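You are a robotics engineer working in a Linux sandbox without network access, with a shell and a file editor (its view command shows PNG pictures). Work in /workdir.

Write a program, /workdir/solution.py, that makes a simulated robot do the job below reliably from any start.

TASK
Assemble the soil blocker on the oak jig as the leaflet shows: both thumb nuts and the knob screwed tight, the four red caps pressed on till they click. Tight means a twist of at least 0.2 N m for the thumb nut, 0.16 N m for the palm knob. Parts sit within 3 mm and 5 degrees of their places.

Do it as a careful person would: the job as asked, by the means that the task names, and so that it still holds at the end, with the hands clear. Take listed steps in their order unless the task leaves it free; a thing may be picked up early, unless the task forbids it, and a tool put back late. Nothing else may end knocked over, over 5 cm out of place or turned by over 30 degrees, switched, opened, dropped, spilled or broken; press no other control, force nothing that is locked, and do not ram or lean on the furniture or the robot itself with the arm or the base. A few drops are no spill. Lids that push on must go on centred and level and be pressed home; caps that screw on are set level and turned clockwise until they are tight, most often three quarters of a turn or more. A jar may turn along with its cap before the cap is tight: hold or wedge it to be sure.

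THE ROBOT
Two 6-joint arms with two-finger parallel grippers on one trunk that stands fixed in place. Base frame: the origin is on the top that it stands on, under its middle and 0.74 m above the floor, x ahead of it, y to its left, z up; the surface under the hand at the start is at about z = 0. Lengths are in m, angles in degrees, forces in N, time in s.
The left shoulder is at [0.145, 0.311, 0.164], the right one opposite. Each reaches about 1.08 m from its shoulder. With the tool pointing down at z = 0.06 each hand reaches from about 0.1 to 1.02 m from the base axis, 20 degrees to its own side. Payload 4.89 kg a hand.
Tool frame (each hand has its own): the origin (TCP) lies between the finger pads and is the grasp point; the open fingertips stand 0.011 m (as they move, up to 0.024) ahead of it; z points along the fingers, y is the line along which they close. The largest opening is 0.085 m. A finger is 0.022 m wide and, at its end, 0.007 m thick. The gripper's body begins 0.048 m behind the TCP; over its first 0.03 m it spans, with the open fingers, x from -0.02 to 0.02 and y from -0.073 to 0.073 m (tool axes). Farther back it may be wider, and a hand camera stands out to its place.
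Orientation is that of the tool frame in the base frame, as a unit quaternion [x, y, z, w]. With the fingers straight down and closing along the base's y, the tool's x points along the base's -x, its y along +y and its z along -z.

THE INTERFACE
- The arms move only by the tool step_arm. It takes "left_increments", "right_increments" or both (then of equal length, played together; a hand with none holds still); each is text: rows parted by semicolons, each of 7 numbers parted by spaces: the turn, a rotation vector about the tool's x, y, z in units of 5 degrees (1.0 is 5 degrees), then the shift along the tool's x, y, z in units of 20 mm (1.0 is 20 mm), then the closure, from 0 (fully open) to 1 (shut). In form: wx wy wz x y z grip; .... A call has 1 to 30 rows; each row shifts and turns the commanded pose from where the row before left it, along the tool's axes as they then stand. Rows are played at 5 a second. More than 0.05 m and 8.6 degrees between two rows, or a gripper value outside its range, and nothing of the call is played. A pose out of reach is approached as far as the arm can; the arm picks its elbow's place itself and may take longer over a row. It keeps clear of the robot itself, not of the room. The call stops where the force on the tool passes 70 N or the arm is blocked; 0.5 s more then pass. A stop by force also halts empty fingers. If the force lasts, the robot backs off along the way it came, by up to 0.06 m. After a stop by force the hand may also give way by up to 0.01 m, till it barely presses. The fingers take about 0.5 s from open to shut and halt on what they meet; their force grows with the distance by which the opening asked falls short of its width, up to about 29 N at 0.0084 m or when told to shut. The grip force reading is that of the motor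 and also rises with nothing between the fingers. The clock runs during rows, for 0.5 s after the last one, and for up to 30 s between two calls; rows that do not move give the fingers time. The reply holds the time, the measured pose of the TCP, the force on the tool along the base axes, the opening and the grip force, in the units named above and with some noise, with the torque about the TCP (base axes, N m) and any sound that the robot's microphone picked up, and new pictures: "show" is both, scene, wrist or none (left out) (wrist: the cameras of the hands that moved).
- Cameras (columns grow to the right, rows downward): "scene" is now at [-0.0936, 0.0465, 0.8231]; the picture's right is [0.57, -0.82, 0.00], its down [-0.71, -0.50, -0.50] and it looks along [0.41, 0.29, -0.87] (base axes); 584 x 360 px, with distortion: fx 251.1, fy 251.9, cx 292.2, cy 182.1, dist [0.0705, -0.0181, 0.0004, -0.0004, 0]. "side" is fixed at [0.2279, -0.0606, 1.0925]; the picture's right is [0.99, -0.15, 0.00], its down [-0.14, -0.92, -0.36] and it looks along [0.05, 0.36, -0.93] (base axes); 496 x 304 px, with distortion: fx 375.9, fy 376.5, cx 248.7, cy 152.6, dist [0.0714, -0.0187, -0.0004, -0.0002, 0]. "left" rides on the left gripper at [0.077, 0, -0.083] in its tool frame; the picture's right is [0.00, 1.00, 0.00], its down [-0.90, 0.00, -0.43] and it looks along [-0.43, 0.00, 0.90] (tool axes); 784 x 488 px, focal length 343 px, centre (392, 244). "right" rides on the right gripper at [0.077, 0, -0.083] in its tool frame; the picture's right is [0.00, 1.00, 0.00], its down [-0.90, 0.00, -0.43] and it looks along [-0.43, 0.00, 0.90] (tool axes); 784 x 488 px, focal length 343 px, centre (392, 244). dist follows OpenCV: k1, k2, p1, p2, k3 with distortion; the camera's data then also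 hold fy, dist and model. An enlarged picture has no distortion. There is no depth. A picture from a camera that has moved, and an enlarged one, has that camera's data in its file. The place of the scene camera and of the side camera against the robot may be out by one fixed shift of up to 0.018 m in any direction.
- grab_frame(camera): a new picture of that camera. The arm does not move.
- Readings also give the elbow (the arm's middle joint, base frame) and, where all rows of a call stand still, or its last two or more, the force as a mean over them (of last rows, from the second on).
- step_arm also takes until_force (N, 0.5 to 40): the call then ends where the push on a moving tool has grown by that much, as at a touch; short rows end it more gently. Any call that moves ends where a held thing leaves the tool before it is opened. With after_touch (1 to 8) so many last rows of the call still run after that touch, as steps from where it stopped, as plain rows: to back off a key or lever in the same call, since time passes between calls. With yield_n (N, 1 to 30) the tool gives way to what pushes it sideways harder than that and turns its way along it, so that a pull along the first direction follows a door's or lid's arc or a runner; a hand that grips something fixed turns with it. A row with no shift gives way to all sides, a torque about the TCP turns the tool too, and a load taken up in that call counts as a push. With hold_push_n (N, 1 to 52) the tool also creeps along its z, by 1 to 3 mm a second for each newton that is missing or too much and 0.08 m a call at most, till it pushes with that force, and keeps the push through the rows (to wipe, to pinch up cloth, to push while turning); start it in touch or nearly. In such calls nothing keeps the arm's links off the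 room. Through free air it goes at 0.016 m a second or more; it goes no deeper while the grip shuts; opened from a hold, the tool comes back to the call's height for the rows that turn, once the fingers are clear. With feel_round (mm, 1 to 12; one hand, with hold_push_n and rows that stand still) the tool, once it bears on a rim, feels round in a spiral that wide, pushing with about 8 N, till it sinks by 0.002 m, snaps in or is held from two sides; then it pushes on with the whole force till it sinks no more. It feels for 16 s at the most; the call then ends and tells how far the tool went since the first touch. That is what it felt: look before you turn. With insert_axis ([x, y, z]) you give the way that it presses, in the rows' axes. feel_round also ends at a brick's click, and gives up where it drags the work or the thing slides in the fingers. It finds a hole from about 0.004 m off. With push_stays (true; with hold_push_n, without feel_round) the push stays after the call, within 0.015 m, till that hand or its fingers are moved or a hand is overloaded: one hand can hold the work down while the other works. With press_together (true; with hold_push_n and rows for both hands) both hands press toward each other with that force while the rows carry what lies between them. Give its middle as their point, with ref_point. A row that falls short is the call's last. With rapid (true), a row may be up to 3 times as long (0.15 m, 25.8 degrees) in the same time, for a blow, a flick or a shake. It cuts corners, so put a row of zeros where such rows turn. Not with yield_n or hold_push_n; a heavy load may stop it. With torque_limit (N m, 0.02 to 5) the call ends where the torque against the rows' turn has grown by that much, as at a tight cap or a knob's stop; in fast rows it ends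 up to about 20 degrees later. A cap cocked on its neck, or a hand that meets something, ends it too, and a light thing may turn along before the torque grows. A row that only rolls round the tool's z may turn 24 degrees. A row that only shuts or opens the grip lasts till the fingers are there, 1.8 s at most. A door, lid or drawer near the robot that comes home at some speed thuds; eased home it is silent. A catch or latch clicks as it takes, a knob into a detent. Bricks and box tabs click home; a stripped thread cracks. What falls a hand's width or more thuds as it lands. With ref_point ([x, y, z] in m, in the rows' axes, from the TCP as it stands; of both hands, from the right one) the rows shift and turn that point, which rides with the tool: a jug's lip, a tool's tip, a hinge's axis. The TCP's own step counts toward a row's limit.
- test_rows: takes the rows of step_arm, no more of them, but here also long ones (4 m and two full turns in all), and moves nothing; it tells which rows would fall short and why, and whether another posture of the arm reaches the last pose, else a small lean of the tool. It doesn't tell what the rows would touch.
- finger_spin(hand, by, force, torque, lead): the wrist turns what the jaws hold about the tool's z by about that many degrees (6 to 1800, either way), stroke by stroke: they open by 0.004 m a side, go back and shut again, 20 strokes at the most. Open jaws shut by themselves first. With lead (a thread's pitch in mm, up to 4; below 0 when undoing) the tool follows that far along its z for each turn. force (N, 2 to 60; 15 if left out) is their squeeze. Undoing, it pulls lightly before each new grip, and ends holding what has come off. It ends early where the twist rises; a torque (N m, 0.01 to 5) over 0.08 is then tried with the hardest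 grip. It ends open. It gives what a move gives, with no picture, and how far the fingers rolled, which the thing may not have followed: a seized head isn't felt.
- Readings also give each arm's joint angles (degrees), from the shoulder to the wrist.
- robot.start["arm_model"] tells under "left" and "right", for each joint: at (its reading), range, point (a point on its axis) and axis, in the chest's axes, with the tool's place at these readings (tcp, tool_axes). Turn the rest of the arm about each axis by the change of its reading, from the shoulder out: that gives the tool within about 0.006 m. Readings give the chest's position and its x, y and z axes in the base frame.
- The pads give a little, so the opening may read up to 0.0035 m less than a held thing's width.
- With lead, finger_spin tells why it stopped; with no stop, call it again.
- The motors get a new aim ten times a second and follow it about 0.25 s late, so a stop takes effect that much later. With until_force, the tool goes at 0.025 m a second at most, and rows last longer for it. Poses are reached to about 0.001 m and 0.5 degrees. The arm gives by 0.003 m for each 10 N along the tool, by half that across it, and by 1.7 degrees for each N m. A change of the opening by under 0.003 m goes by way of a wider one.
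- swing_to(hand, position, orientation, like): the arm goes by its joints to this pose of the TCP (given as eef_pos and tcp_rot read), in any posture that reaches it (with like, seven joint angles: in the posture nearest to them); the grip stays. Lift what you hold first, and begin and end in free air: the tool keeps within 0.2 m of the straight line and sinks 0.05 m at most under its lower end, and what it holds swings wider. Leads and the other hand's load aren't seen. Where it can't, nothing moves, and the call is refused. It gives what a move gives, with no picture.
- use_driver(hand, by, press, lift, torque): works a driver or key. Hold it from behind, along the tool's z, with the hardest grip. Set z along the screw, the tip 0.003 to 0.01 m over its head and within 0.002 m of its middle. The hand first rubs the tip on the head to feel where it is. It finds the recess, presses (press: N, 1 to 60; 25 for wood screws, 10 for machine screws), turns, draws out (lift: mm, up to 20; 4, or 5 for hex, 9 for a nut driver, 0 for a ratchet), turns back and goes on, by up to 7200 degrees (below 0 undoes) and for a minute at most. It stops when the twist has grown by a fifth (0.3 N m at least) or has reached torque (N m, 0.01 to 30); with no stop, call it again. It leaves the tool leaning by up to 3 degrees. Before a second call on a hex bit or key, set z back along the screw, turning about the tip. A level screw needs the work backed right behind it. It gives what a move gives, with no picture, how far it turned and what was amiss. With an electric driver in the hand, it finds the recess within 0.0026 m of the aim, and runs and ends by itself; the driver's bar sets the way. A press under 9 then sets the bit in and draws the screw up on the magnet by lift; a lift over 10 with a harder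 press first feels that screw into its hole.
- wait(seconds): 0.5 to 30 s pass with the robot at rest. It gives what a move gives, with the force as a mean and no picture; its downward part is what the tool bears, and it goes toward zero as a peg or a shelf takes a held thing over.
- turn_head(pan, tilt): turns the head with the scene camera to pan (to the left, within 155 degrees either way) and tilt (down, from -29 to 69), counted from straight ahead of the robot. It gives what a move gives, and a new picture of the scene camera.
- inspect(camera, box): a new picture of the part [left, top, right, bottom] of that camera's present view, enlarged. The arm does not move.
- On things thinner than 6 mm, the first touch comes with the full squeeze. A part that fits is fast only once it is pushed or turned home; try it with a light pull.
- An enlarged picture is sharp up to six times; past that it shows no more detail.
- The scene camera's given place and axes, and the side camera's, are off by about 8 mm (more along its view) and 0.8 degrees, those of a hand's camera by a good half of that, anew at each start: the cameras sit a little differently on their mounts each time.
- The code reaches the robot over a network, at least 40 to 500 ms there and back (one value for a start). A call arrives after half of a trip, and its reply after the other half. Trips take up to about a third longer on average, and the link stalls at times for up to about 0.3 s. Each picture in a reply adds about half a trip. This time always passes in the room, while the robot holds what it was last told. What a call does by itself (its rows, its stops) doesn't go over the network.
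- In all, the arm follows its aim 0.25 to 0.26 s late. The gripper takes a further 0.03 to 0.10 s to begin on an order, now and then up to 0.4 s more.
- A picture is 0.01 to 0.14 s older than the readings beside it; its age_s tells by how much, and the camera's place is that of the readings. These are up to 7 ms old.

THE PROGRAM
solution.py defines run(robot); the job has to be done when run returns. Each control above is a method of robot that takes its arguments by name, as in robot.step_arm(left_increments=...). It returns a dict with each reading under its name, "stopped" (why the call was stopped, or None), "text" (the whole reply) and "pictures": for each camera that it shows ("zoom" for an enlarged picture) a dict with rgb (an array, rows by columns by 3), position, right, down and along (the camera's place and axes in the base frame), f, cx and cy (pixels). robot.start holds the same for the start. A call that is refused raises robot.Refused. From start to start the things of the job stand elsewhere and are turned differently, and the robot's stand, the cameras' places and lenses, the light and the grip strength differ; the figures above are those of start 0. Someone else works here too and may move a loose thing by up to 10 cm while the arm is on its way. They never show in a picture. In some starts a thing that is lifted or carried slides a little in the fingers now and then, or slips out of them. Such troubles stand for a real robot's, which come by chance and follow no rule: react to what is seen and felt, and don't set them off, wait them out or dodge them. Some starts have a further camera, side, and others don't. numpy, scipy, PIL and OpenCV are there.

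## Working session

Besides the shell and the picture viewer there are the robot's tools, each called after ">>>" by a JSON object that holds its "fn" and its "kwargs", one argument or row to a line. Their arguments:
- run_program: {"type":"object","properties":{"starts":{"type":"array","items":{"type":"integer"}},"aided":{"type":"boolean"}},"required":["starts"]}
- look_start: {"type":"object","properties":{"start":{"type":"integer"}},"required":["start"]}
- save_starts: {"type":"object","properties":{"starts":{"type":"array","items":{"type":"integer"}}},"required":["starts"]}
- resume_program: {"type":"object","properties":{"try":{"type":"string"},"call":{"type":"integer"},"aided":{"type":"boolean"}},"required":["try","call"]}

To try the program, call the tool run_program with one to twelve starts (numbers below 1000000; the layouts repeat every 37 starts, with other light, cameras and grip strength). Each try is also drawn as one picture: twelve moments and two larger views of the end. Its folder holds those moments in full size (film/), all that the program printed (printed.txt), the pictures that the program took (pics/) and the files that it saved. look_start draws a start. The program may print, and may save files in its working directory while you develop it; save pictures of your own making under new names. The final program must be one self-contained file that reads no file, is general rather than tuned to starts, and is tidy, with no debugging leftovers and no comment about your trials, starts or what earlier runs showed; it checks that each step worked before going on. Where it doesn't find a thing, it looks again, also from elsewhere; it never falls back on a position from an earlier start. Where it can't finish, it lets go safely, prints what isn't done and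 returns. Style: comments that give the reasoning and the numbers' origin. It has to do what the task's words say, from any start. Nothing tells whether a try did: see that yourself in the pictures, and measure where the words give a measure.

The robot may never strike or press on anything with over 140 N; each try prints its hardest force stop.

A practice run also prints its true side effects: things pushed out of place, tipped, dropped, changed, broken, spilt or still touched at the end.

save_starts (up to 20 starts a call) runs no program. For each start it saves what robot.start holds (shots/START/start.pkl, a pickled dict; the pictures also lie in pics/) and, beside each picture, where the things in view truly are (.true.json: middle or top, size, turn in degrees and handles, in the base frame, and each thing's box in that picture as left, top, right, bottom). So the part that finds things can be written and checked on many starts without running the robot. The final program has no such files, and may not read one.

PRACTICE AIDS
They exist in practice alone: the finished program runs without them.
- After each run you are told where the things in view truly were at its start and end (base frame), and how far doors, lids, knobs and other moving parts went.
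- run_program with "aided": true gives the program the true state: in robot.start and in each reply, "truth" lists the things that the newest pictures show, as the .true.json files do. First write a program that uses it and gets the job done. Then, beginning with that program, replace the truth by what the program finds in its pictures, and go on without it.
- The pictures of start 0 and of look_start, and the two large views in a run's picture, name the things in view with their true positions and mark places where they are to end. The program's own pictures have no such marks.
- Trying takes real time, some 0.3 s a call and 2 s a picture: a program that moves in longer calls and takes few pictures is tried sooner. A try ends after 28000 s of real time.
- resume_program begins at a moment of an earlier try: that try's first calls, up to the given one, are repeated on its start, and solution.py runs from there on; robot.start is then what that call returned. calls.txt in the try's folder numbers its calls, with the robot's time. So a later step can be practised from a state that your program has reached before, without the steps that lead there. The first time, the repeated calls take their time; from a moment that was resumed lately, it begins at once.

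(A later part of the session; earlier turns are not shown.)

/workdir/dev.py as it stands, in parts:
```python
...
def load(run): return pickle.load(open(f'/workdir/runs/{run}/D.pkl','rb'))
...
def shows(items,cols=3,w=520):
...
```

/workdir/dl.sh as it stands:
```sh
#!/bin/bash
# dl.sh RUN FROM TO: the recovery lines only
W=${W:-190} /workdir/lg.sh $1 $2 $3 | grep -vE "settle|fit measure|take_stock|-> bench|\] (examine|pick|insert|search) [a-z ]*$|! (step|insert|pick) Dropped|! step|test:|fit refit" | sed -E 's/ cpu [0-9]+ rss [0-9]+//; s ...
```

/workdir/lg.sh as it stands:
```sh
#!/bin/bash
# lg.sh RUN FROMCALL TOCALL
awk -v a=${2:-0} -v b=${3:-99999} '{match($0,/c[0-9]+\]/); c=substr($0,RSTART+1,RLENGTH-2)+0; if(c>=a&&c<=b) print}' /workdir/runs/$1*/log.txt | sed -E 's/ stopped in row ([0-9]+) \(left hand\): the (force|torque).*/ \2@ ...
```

View /workdir/v/m1.png

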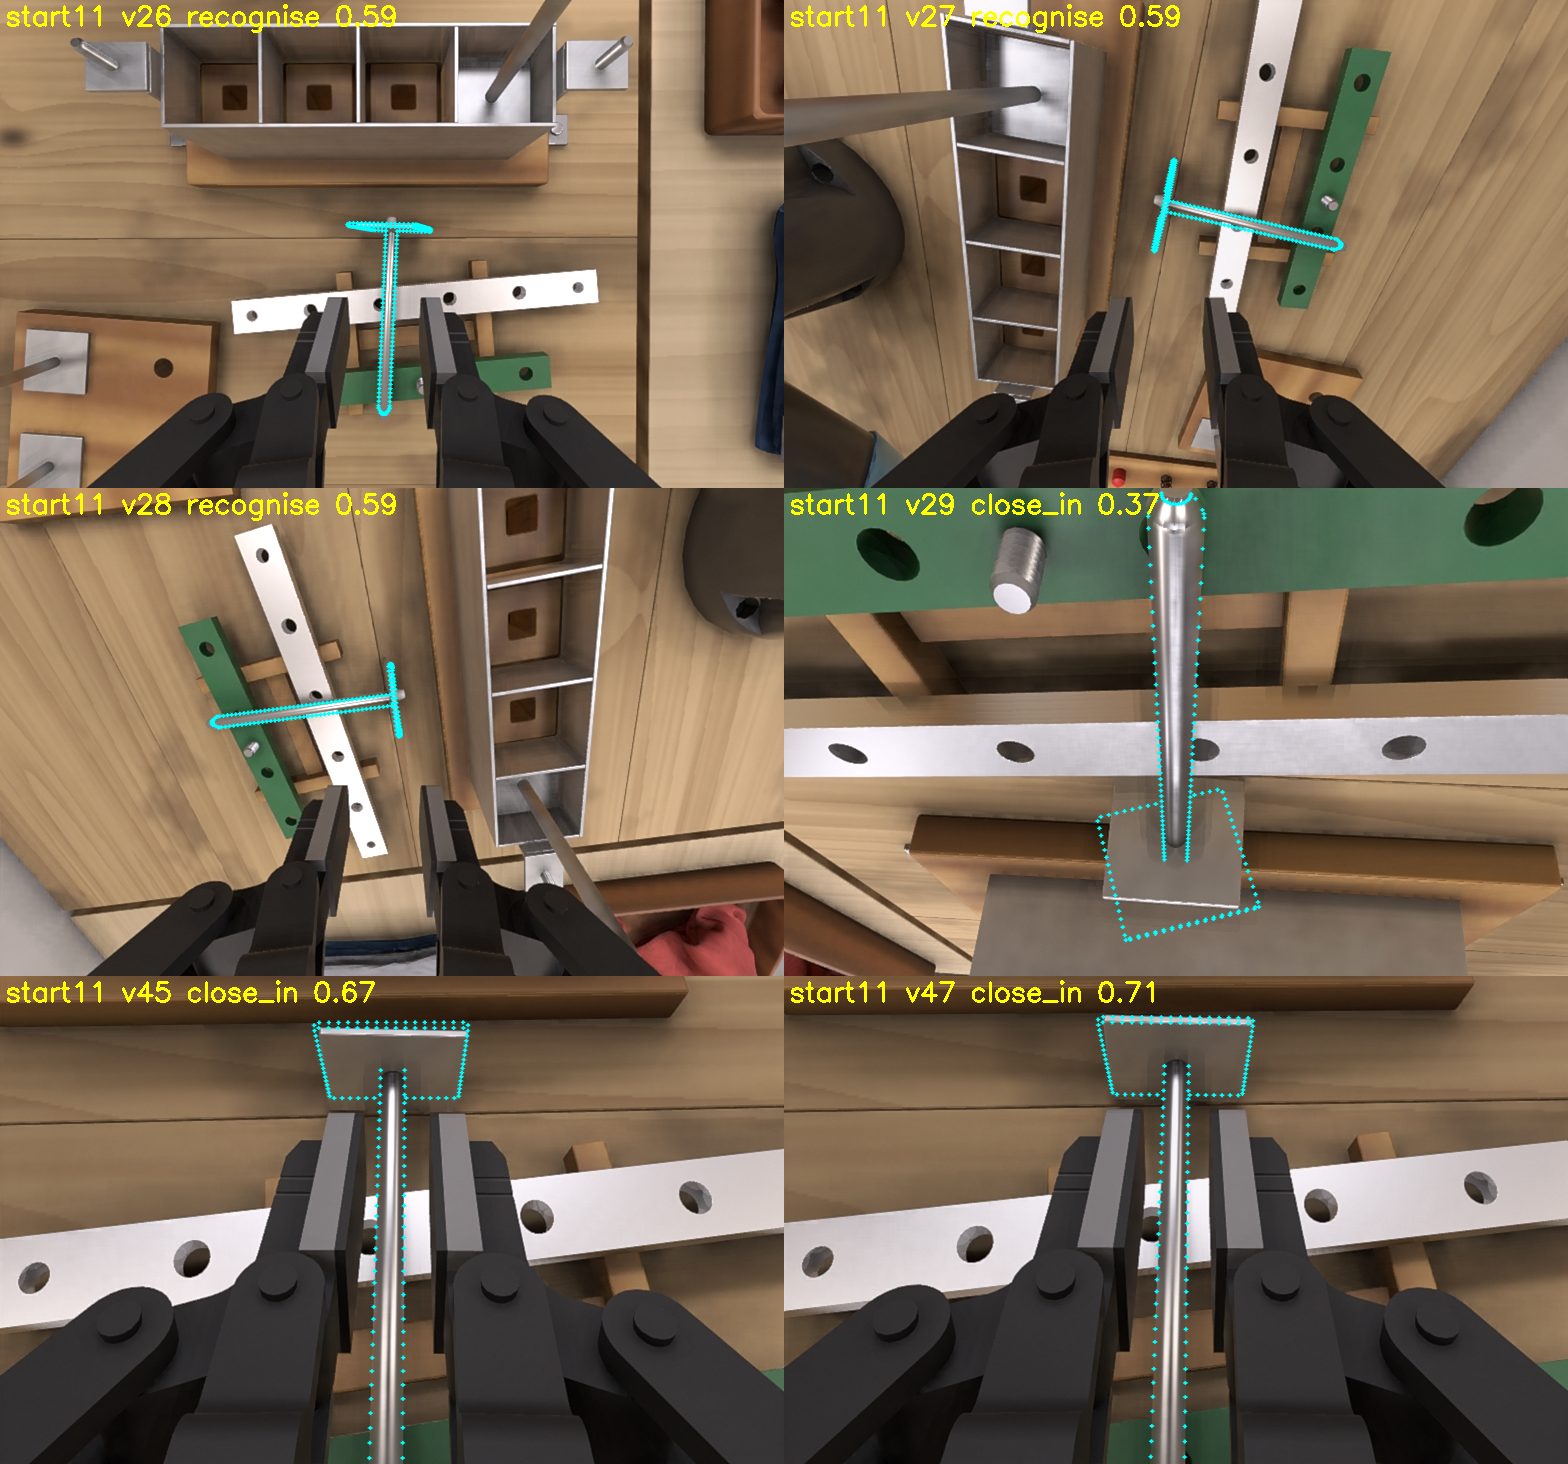

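```bash
cd /workdir; f() { echo "== $1"; ./dl.sh 037_start$1 $2 $3 | cut -c1-150 | grep -v "\-> \[\|step: .*force@\|\] step "; }; f 12 58 130; f 9 102 330 | head -42; f 11 997 1110 | head -30
```

```text
== 12
[c58] HARNESS DROP ('ejector', 0) travel 13 21 from [334.4 479.5 192.7]
[c85] -> True v23 q0.71 lump 690 [352.7 486.3 32. ] mid [391.7 521.9 31.7] t82.9 true [392. 524. 31.] foot -1 y-49.0 t83
[c89] grip [41.3 -0.1 37.9] (0, -45, 0, 0.014) open 0.036
[c92] fit close_in ejector v24 q0.77 [339. 475.8 22.9] y131.2 t82.8 d[0. 0.1 0. ] true [392. 524. 31.] foot -1 y-49.0 t83
[c97] held True slid [-0.3 -0.2 0. ] turn [ 0. -0. -0.1]
[c97] -> True tool [41.2 -0.1 37.8] kind (0, -45, 0, 0.014) w 0.008
[c100] held True slid [-0.9 -0.1 -0. ] turn [ 0. -0.2 0.1]
[c103] -> tool [ 89.6 0.2 -44.9] off [-0.2 0.7 -1.9] click False
[c112] grip [-3.2 0. 25. ] (0, 25, 0, 0.014) open 0.036
[c115] fit close_in ejector v29 q0.96 [495.1 240.6 6.7] y86.8 t0.1 d[0.1 0.2 0. ] true [494. 241. 77.] foot 6 y-93.0 t0
[c120] held True slid [ 0.1 -0.3 0. ] turn [-0. 0. 0.7]
[c120] -> True tool [-3.2 -0. 24.9] kind (0, 25, 0, 0.014) w 0.008
[c123] held True slid [ 0.1 -0.1 -0. ] turn [-0.1 0.2 4.2]
[c125] -> tool [-4.3 -0. 24.8] off [-0.5 -0.4 0.1] click False
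== 9
[c102] HARNESS DROP ('ejector', 0) travel 21 23 from [263.6 545.7 181.5]
[c132] -> False v31 q0.25 lump 806 [122.1 333.3 101. ] mid [119.8 339.6 92.3] t4.2 true [300. 586. 103.] foot 64 y-129.0 t76
[c141] -> True v34 q0.39 lump 336 [319.9 611.1 112.2] mid [302.2 611.3 62.9] t27.7 true [300. 586. 103.] foot 64 y-129.0 t76
[c146] grip [ 4.3 -6.9 56.9] (0, 30, 0, 0.014) open 0.036
[c149] fit close_in ejector v35 q0.31 [273.6 602.1 0.4] y94.3 t27.7 d[ 2.6 1. -0. ] true [300. 586. 103.] foot 64 y-129.0 t76
[c153] grip [ 4.3 -7.1 56.9] (0, 30, 0, 0.014) open 0.036
[c156] fit close_in ejector v36 q0.33 [273.7 602. 0.3] y95.0 t27.7 d[-0.1 0.5 -0. ] true [300. 586. 103.] foot 64 y-129.0 t76
[c161] ! pick Setback('the fingers did not get round it')
[c185] -> False v44 q0.30 lump 163 [271.6 613.5 34.4] mid [271.9 605.4 70.2] t4.8 true [298. 586. 105.] foot 64 y-138.0 t75
[c221] -> True v56 q0.44 lump 583 [314.3 596.5 117.9] mid [300.7 604.7 68.3] t35.2 true [298. 586. 105.] foot 64 y-138.0 t75
[c223] grip [22. 0.4 60.2] (1, 25, 45, 0.014) open 0.036
[c226] fit close_in ejector v57 q0.17 [259.2 591.4 10.6] y149.4 t35.2 d[-3.1 0.3 0. ] true [298. 586. 105.] foot 64 y-138.0 t75
[c247] -> False v64 q0.25 lump 164 [272.2 612.8 36.1] mid [298.5 604.4 64.1] t32.4 true [299. 584. 103.] foot 64 y-138.0 t76
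[c283] -> True v76 q0.43 lump 529 [312.8 592.3 119.5] mid [303. 606.1 63.9] t29.1 true [299. 584. 103.] foot 64 y-138.0 t76
[c287] grip [-1.1 -6.7 58.4] (1, 30, 0, 0.014) open 0.036
[c290] fit close_in ejector v77 q0.25 [273.4 599.1 2.2] y91.3 t29.1 d[3.9 0.8 0. ] true [298. 584. 103.] foot 64 y-135.0 t77
[c311] -> False v84 q0.37 lump 127 [272.1 612. 33.2] mid [310.3 607.7 64.4] t36.2 true [298. 583. 103.] foot 64 y-135.0 t77
[c320] -> False v87 q0.34 mid [362.5 680.4 22.8] t89.4 true [298. 583. 103.] foot 64 y-135.0 t77
== 11
[c997] -> False v198 q0.34 lump 1778 [389.6 363.7 41.6] mid [388.3 359.8 105.7] t3.9 true [403. 395. 30.] foot -1 y-117.0 t84
[c1006] -> True v201 q0.69 lump 358 [348.3 477.8 35. ] mid [400.2 488.4 29.9] t83.9 true [403. 489. 30.] foot -1 y-78.0 t84
[c1016] grip [12.3 0. 53.9] (1, -30, 0, -0.0016) open 0.013
[c1019] fit close_in ejector v202 q0.64 [329.4 472.7 22.3] y102.5 t83.8 d[-2.3 -0.5 0. ] true [403. 489. 30.] foot -1 y-78.0 t84
[c1030] grip [12.5 0. 53.8] (1, -30, 0, -0.0016) open 0.013
[c1033] fit close_in ejector v203 q0.64 [329.3 472.6 22.2] y102.5 t83.8 d[-0. -0.2 0. ] true [403. 489. 30.] foot -1 y-78.0 t84
[c1038] ! pick Setback('the fingers did not get round it')
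[c1062] -> True v211 q0.65 lump 1848 [388.2 364.2 42.2] mid [429.2 345.3 28.1] t98.0 true [429. 346. 28.] foot -13 y83.0 t98
[c1068] grip [153.3 10.4 -38.1] (1, 60, 60, 0.014) open 0.036
[c1071] fit close_in ejector v212 q0.74 [364.7 379.6 38. ] y59.0 t98.1 d[-2.8 1.3 0. ] true [429. 346. 28.] foot -13 y83.0 t98
[c1077] grip [153.3 10.2 -38.2] (1, 60, 60, 0.014) open 0.036
[c1080] fit close_in ejector v213 q0.75 [364.9 379.7 38.2] y58.9 t98.2 d[0.1 0.1 0. ] true [429. 346. 28.] foot -13 y83.0 t98
[c1086] held True slid [0.4 0.2 0. ] turn [ 0.4 -0.3 2.5]
[c1086] -> True tool [153.3 10. -38.3] kind (1, 60, 60, 0.014) w 0.0083
[c1090] held True slid [0.4 0.3 0. ] turn [ 0.5 -0.3 1.8]
[c1092] -> tool [-32. -0.2 60.4] off [-0.6 -0.5 -1.6] click False
[c1101] grip [94.8 0. -0. ] (0, 0, 0, 0.0045) open 0.034
[c1104] fit close_in guide bar v218 q0.94 [393.7 504.3 14.8] y95.7 t0.0 d[-0.4 -0.2 0. ] true [394. 505. 19.] foot 14 y-84.0 t0
[c1107] grip [95.7 -0. -0. ] (0, 0, 0, 0.0045) open 0.034
[c1110] fit close_in guide bar v219 q0.94 [393.7 504.3 14.9] y95.8 t0.0 d[0.1 0. 0. ] true [394. 505. 19.] foot 14 y-84.0 t0
```

```bash
cd /workdir; python -c "
from dev import *
shows([('037_start9',[25,32,33]),('037_start7',[11,12,13]),('037_start13',[11,12,13]),('037_start6',[41,42,43])],cols=3,w=523)"; f() { echo "== $1"; ./dl.sh 037_start$1 $2 $3 | cut -c1-170 | grep -v "\-> \[\|step: .*force@\|\] step "; }; f 7 39 170; f 13 35 150; f 6 208 260; f 6 2701 2870
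```

```text
== 7
[c39] HARNESS DROP ('mould', 0) travel 9 19 from [399.9 491.8 128.9]
[c62] -> False v17 q0.00 lump 61553 [356.8 506.3 56.7] mid [357. 516.7 52.2] t10.4 true [335. 512. 45.] foot -5 y-80.0 t114
[c71] -> False v20 q0.13 lump 31 [441. 455.6 20.4] mid [349.5 517.8 65.5] t1.3 true [335. 512. 45.] foot -5 y-80.0 t114
[c107] -> False v32 q0.08 lump 81007 [351.2 511. 67.5] mid [354.5 511. 53.4] t2.5 true [335. 512. 45.] foot -5 y-80.0 t114
[c116] -> False v35 q0.16 lump 81 [605.8 685.5 10.7] mid [599.7 684.4 55.3] t0.2 true [335. 512. 45.] foot -5 y-80.0 t114
[c152] -> False v47 q0.09 lump 76687 [353.1 510.4 64.7] mid [354.3 508. 55.6] t7.0 true [335. 512. 45.] foot -5 y-80.0 t114
[c161] -> False v50 q0.02 lump 49 [620.4 682.7 7.2] mid [599.1 777.1 54.7] t4.5 true [335. 512. 45.] foot -5 y-80.0 t114
[c161] ! search Stuck('a mould is nowhere to be seen')
[c161] STUCK a mould is nowhere to be seen
[c161] HARNESS GIVES UP mould 0
[c163] end cpu 385.77828845
== 13
[c35] HARNESS DROP ('mould', 0) travel 10 18 from [362.1 490.1 127.8]
[c58] -> False v17 q0.09 lump 66330 [352. 500.2 57.6] mid [352.9 509.1 51.6] t0.8 true [324. 484. 42.] foot -1 y-90.0 t109
[c67] -> False v20 q0.08 lump 167 [429.8 193.3 15.7] mid [427.2 189.4 53.9] t0.7 true [324. 484. 42.] foot -1 y-90.0 t109
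[c76] -> False v23 q0.00 lump 159 [274.6 182.2 13.8] mid [317.3 414.7 54.5] t6.8 true [324. 484. 42.] foot -1 y-90.0 t109
[c112] -> False v35 q0.12 lump 71016 [348.9 497.8 64.4] mid [350.2 495.6 53.4] t2.9 true [324. 484. 42.] foot -1 y-90.0 t109
[c148] -> False v47 q0.08 lump 71243 [351.7 501.4 63.5] mid [359.1 535.7 52.4] t1.6 true [324. 484. 42.] foot -1 y-90.0 t109
[c148] ! search Stuck('a mould is nowhere to be seen')
[c148] STUCK a mould is nowhere to be seen
[c148] HARNESS GIVES UP mould 0
[c150] end cpu 387.483604491
== 6
[c208] HARNESS DROP ('thumb nut', 0) travel 17 30 from [224.3 466.6 200.2]
[c232] -> True v56 q0.93 mid [154.4 442.8 7.8] t0.0 true [155. 443. 7.] foot 0 y113.0 t0
== 6
[c2701] HARNESS GIVES UP thumb nut 1
[c2710] grip [-0. 0. 30.] (0, 30, 0, 0.014) open 0.030
[c2713] fit close_in spring v85 q0.98 [297.8 96.3 8. ] y-7.0 t0.2 d[-0.1 0.2 0. ] true [299. 97. 41.] foot 8 y97.0 t0
[c2718] held True slid [ 0.1 -0.1 0. ] turn [ 0.1 -0. 0.3]
[c2718] -> True tool [ 0.4 0.1 30.1] kind (0, 30, 0, 0.014) w 0.0145
[c2723] HARNESS DROP ('spring', 0) travel 3 26 from [296.7 104.7 112.8]
[c2749] -> True v94 q0.94 mid [297.6 96.6 40.5] t0.0 true [298. 97. 41.] foot 8 y105.0 t0
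[c2755] grip [ 0. -0. 30.] (0, 30, 0, 0.014) open 0.030
[c2758] fit close_in spring v95 q0.97 [297.4 96.6 7.5] y-4.4 t0.2 d[-0.1 -0. 0. ] true [298. 97. 41.] foot 8 y105.0 t0
[c2763] held True slid [-0.3 -0.1 0. ] turn [-0.1 0. 0.7]
[c2763] -> True tool [-0.9 0.1 30.1] kind (0, 30, 0, 0.014) w 0.014
[c2767] held True slid [-0.3 -0.1 0. ] turn [-0.1 0.1 0.7]
[c2770] -> tool [ 9.5 0.2 30.1] off [ 1.3 0.4 -1.4] click False
[c2783] grip [-0. 0. 30.] (0, 30, 0, 0.014) open 0.030
[c2786] fit close_in spring v100 q0.95 [289.8 160.5 9.2] y0.5 t0.1 d[-0.1 0.9 0. ] true [291. 161. 41.] foot 8 y97.0 t0
[c2791] held True slid [-0.2 -0. -0. ] turn [ 0.1 -0.1 -0.2]
[c2791] -> True tool [ 0.2 0.1 29.9] kind (0, 30, 0, 0.014) w 0.0145
[c2795] HARNESS DROP ('spring', 1) travel 7 21 from [280.8 259.6 146.7]
[c2821] -> True v109 q0.79 mid [284.4 223.5 32.4] t0.0 true [285. 224. 33.] foot 0 y108.0 t0
[c2824] grip [ 0. 0. 25.] (0, 25, 0, 0.014) open 0.030
[c2827] fit close_in spring v110 q1.00 [284.1 223.1 -0.6] y-4.4 t0.1 d[-0.3 -0.5 0. ] true [285. 224. 33.] foot 0 y108.0 t0
[c2833] held True slid [-0.1 -0.1 0. ] turn [-0.2 0. 0.4]
[c2833] -> True tool [ 0. 0.1 25. ] kind (0, 25, 0, 0.014) w 0.0143
[c2836] held True slid [-0. -0.1 0. ] turn [-0.1 0. 0.4]
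[c2841] -> tool [-0.4 0. 25. ] off [ 0.1 0. -1.2] click False
[c2850] grip [-0. 0. 25.] (0, 25, 0, 0.014) open 0.030
[c2853] fit close_in spring v115 q1.00 [346.1 167.9 9.7] y-0.1 t0.3 d[-0.7 1.3 0. ] true [347. 168. 41.] foot 8 y97.0 t0
[c2858] held True slid [-0.2 -0. -0. ] turn [-0.1 -0.1 0.9]
[c2858] -> True tool [ 0.1 0. 24.7] kind (0, 25, 0, 0.014) w 0.0145
[c2861] held True slid [-0.1 -0. -0. ] turn [-0.1 -0.1 0.9]
[c2865] HARNESS DROP ('spring', 2) descent 2 32 from [263.9 444.3 224.6]
```

View /workdir/v/m1.png

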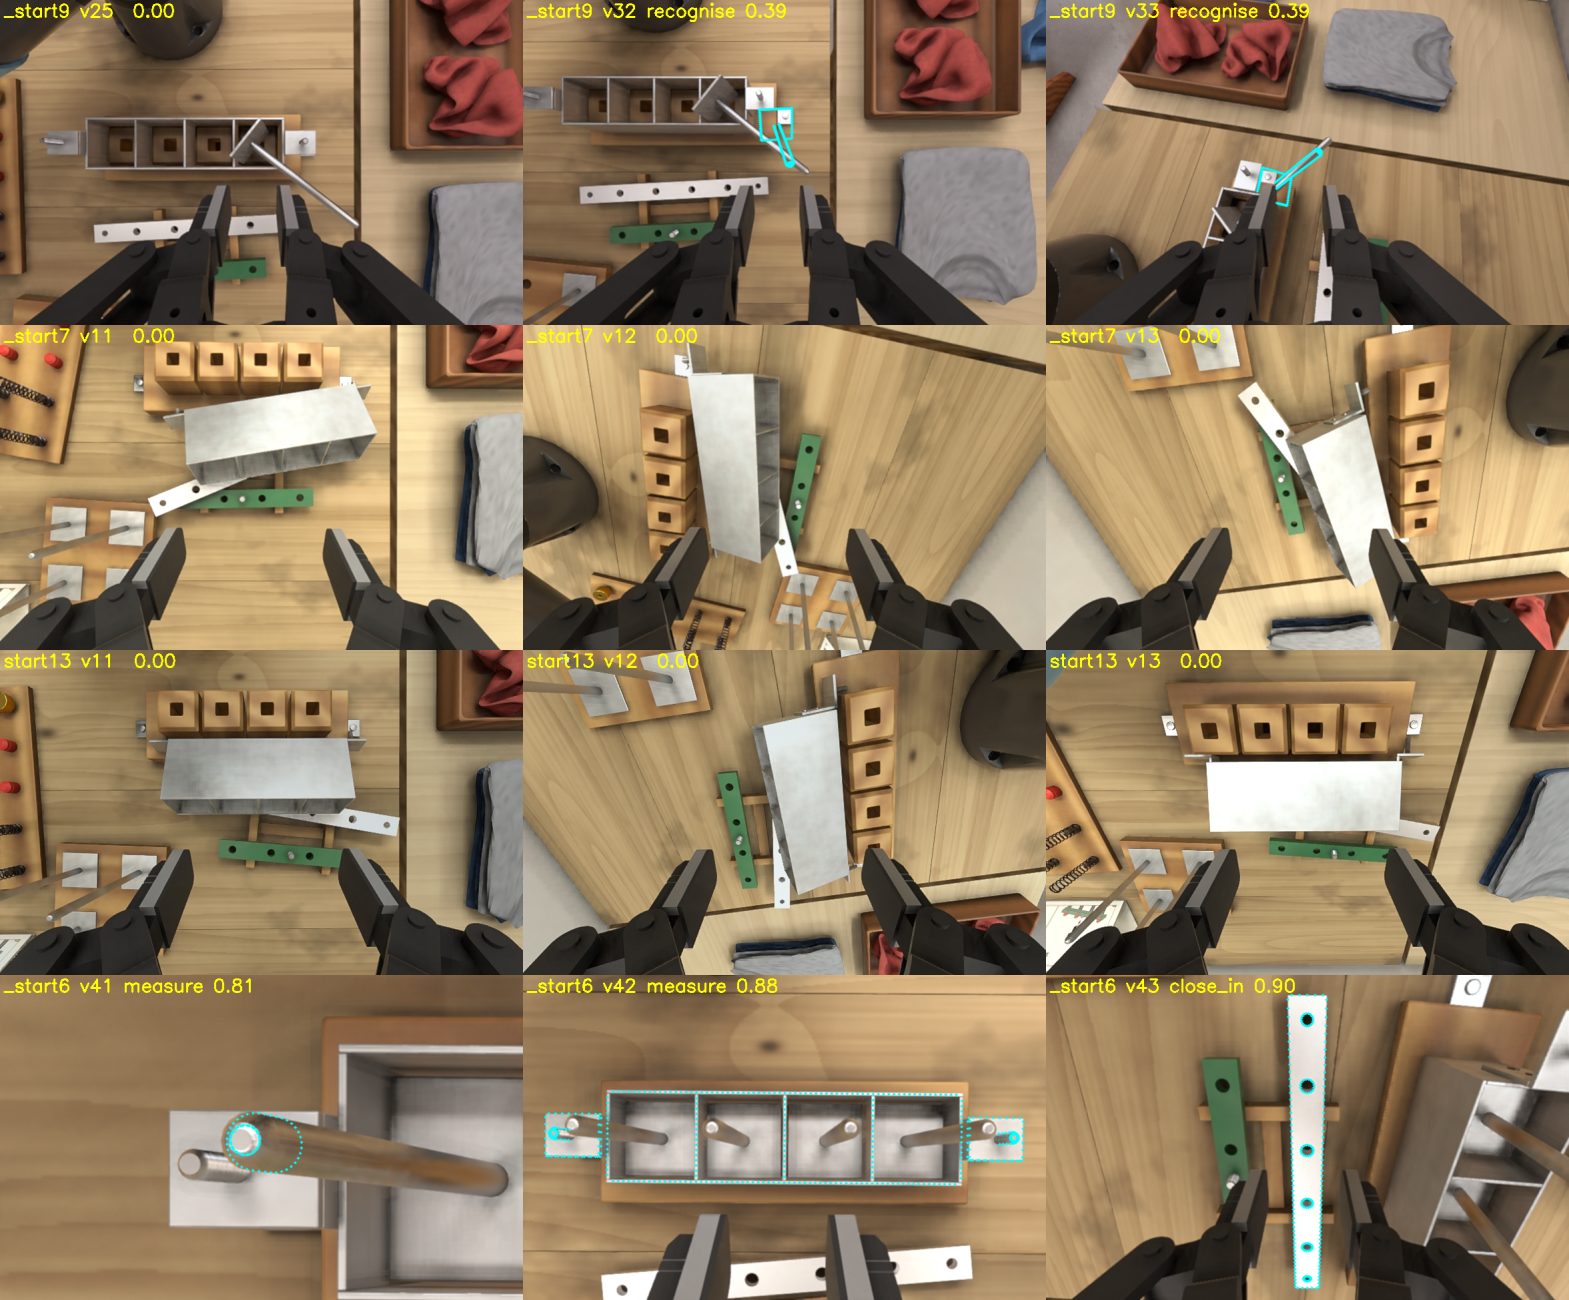

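```bash
cd /workdir; ./lg.sh 037_start6 232 900 | grep "test:" | sed -E 's/^\[[^]]*\]//; s/[0-9]+\.[0-9]+/N/g' | sort | uniq -c | sort -rn | head -8; grep -m3 "test_rows" runs/037_start6/calls.txt | cut -c1-200; python -c "
from dev import *
shows([('037_start6',[50,54,55,56])],cols=2,w=600)"; python - <<'EOF'
import pickle
d=pickle.load(open('/workdir/shots/0/start.pkl','rb'))
for side in ('left','right'):
    m=d['arm_model'][side]
    print(side,{k:(v if k!='joints' else [(j['at'],j['range'],[round(x,3) for x in j['point']],[round(x,2) for x in j['axis']]) for j in v]) for k,v in m.items()} if isinstance(m,dict) else m)
EOF
```

```text
    313  test: left hand would fall short: row 1, 2 (row 1: the arm would meet the robot's body; short by N m and N degrees; no clear posture reaches the last
     99  test: left hand would fall short: row 2, 3, 4 (row 2: the arm would meet the robot's body; short by N m and N degrees; no clear posture reaches the l
     48  test: left hand would fall short: row 1, 2, 3, 4 (row 1: the arm would meet the robot's body; short by N m and N degrees; no clear posture reaches th
     35  test: left hand would fall short: row 1, 2 (row 1: the arm would meet the robot's body; short by N m and N degrees; no clear posture reaches the last 
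     18  test: left hand would fall short: row 2, 3, 4 (row 2: the arm would meet the robot's body; short by N m and N degrees; no clear posture reaches the la
     18  test: left hand would fall short: row 1, 2, 3, 4 (row 1: the arm would meet the robot's body; short by N m and N degrees; no clear posture reaches the
      5  test: left hand would fall short: row 1, 2 (row 1: the arm can't take that pose from this posture; short by N m and N degrees; no clear posture reach
      4  test: left hand would fall short: row 2 (row 2: the arm would meet the robot's body; short by N m and N degrees; no clear posture reaches the last pos
20 62.2 s test_rows
21 62.3 s test_rows
22 62.4 s test_rows
left {'at': [-37.94, -19.72, 0.0, 108.4, 88.69, 89.99, -37.94], 'range': [[-170.0, 170.0], [-95.0, 112.0], [0.0, 0.0], [2.0, 164.0], [-66.0, 273.0], [-170.0, 170.0], [-175.0, 175.0]], 'point': [[0.06, 0.42, 0.0], [0.1449, 0.3112, 0.0], [0.1449, 0.3112, 0.0], [-0.0488, 0.3263, 0.4001], [0.2603, 0.5673, 0.4091], [0.3384, 0.4671, 0.4091], [0.4172, 0.5286, 0.3091]], 'axis': [[0.0, 0.0, -1.0], [-0.6149, 0.7886, 0.0], [0.0, 0.0, 0.0], [-0.6149, 0.7886, 0.0], [0.6149, -0.7886, 0.0], [0.7886, 0.6149, 0.0], [-0.0001, 0.0001, 1.0]], 'slides': [False, False, False, False, False, False, False], 'tcp': [0.4172, 0.5286, 0.1671], 'tool_axes': [[-1.0, 0.0, -0.0001], [0.0, 1.0, -0.0001], [0.0001, -0.0001, -1.0]]}
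right {'at': [40.75, 7.47, 0.0, 85.86, 93.32, 90.0, 40.75], 'range': [[-170.0, 170.0], [-95.0, 112.0], [0.0, 0.0], [2.0, 164.0], [-66.0, 273.0], [-170.0, 170.0], [-175.0, 175.0]], 'point': [[0.06, -0.42, 0.0], [-0.0301, -0.3155, 0.0], [-0.0301, -0.3155, 0.0], [0.0973, -0.3786, 0.4214], [0.3937, -0.1232, 0.3987], [0.3108, -0.027, 0.3987], [0.3866, 0.0383, 0.2986]], 'axis': [[0.0, 0.0, 1.0], [-0.6528, 0.7576, 0.0], [0.0, 0.0, 0.0], [-0.6528, 0.7576, 0.0], [0.6528, -0.7576, 0.0], [-0.7576, -0.6528, 0.0001], [-0.0001, -0.0001, -1.0]], 'slides': [False, False, False, False, False, False, False], 'tcp': [0.3866, 0.0383, 0.1566], 'tool_axes': [[-1.0, 0.0, 0.0001], [0.0, 1.0, -0.0001], [-0.0001, -0.0001, -1.0]]}
```

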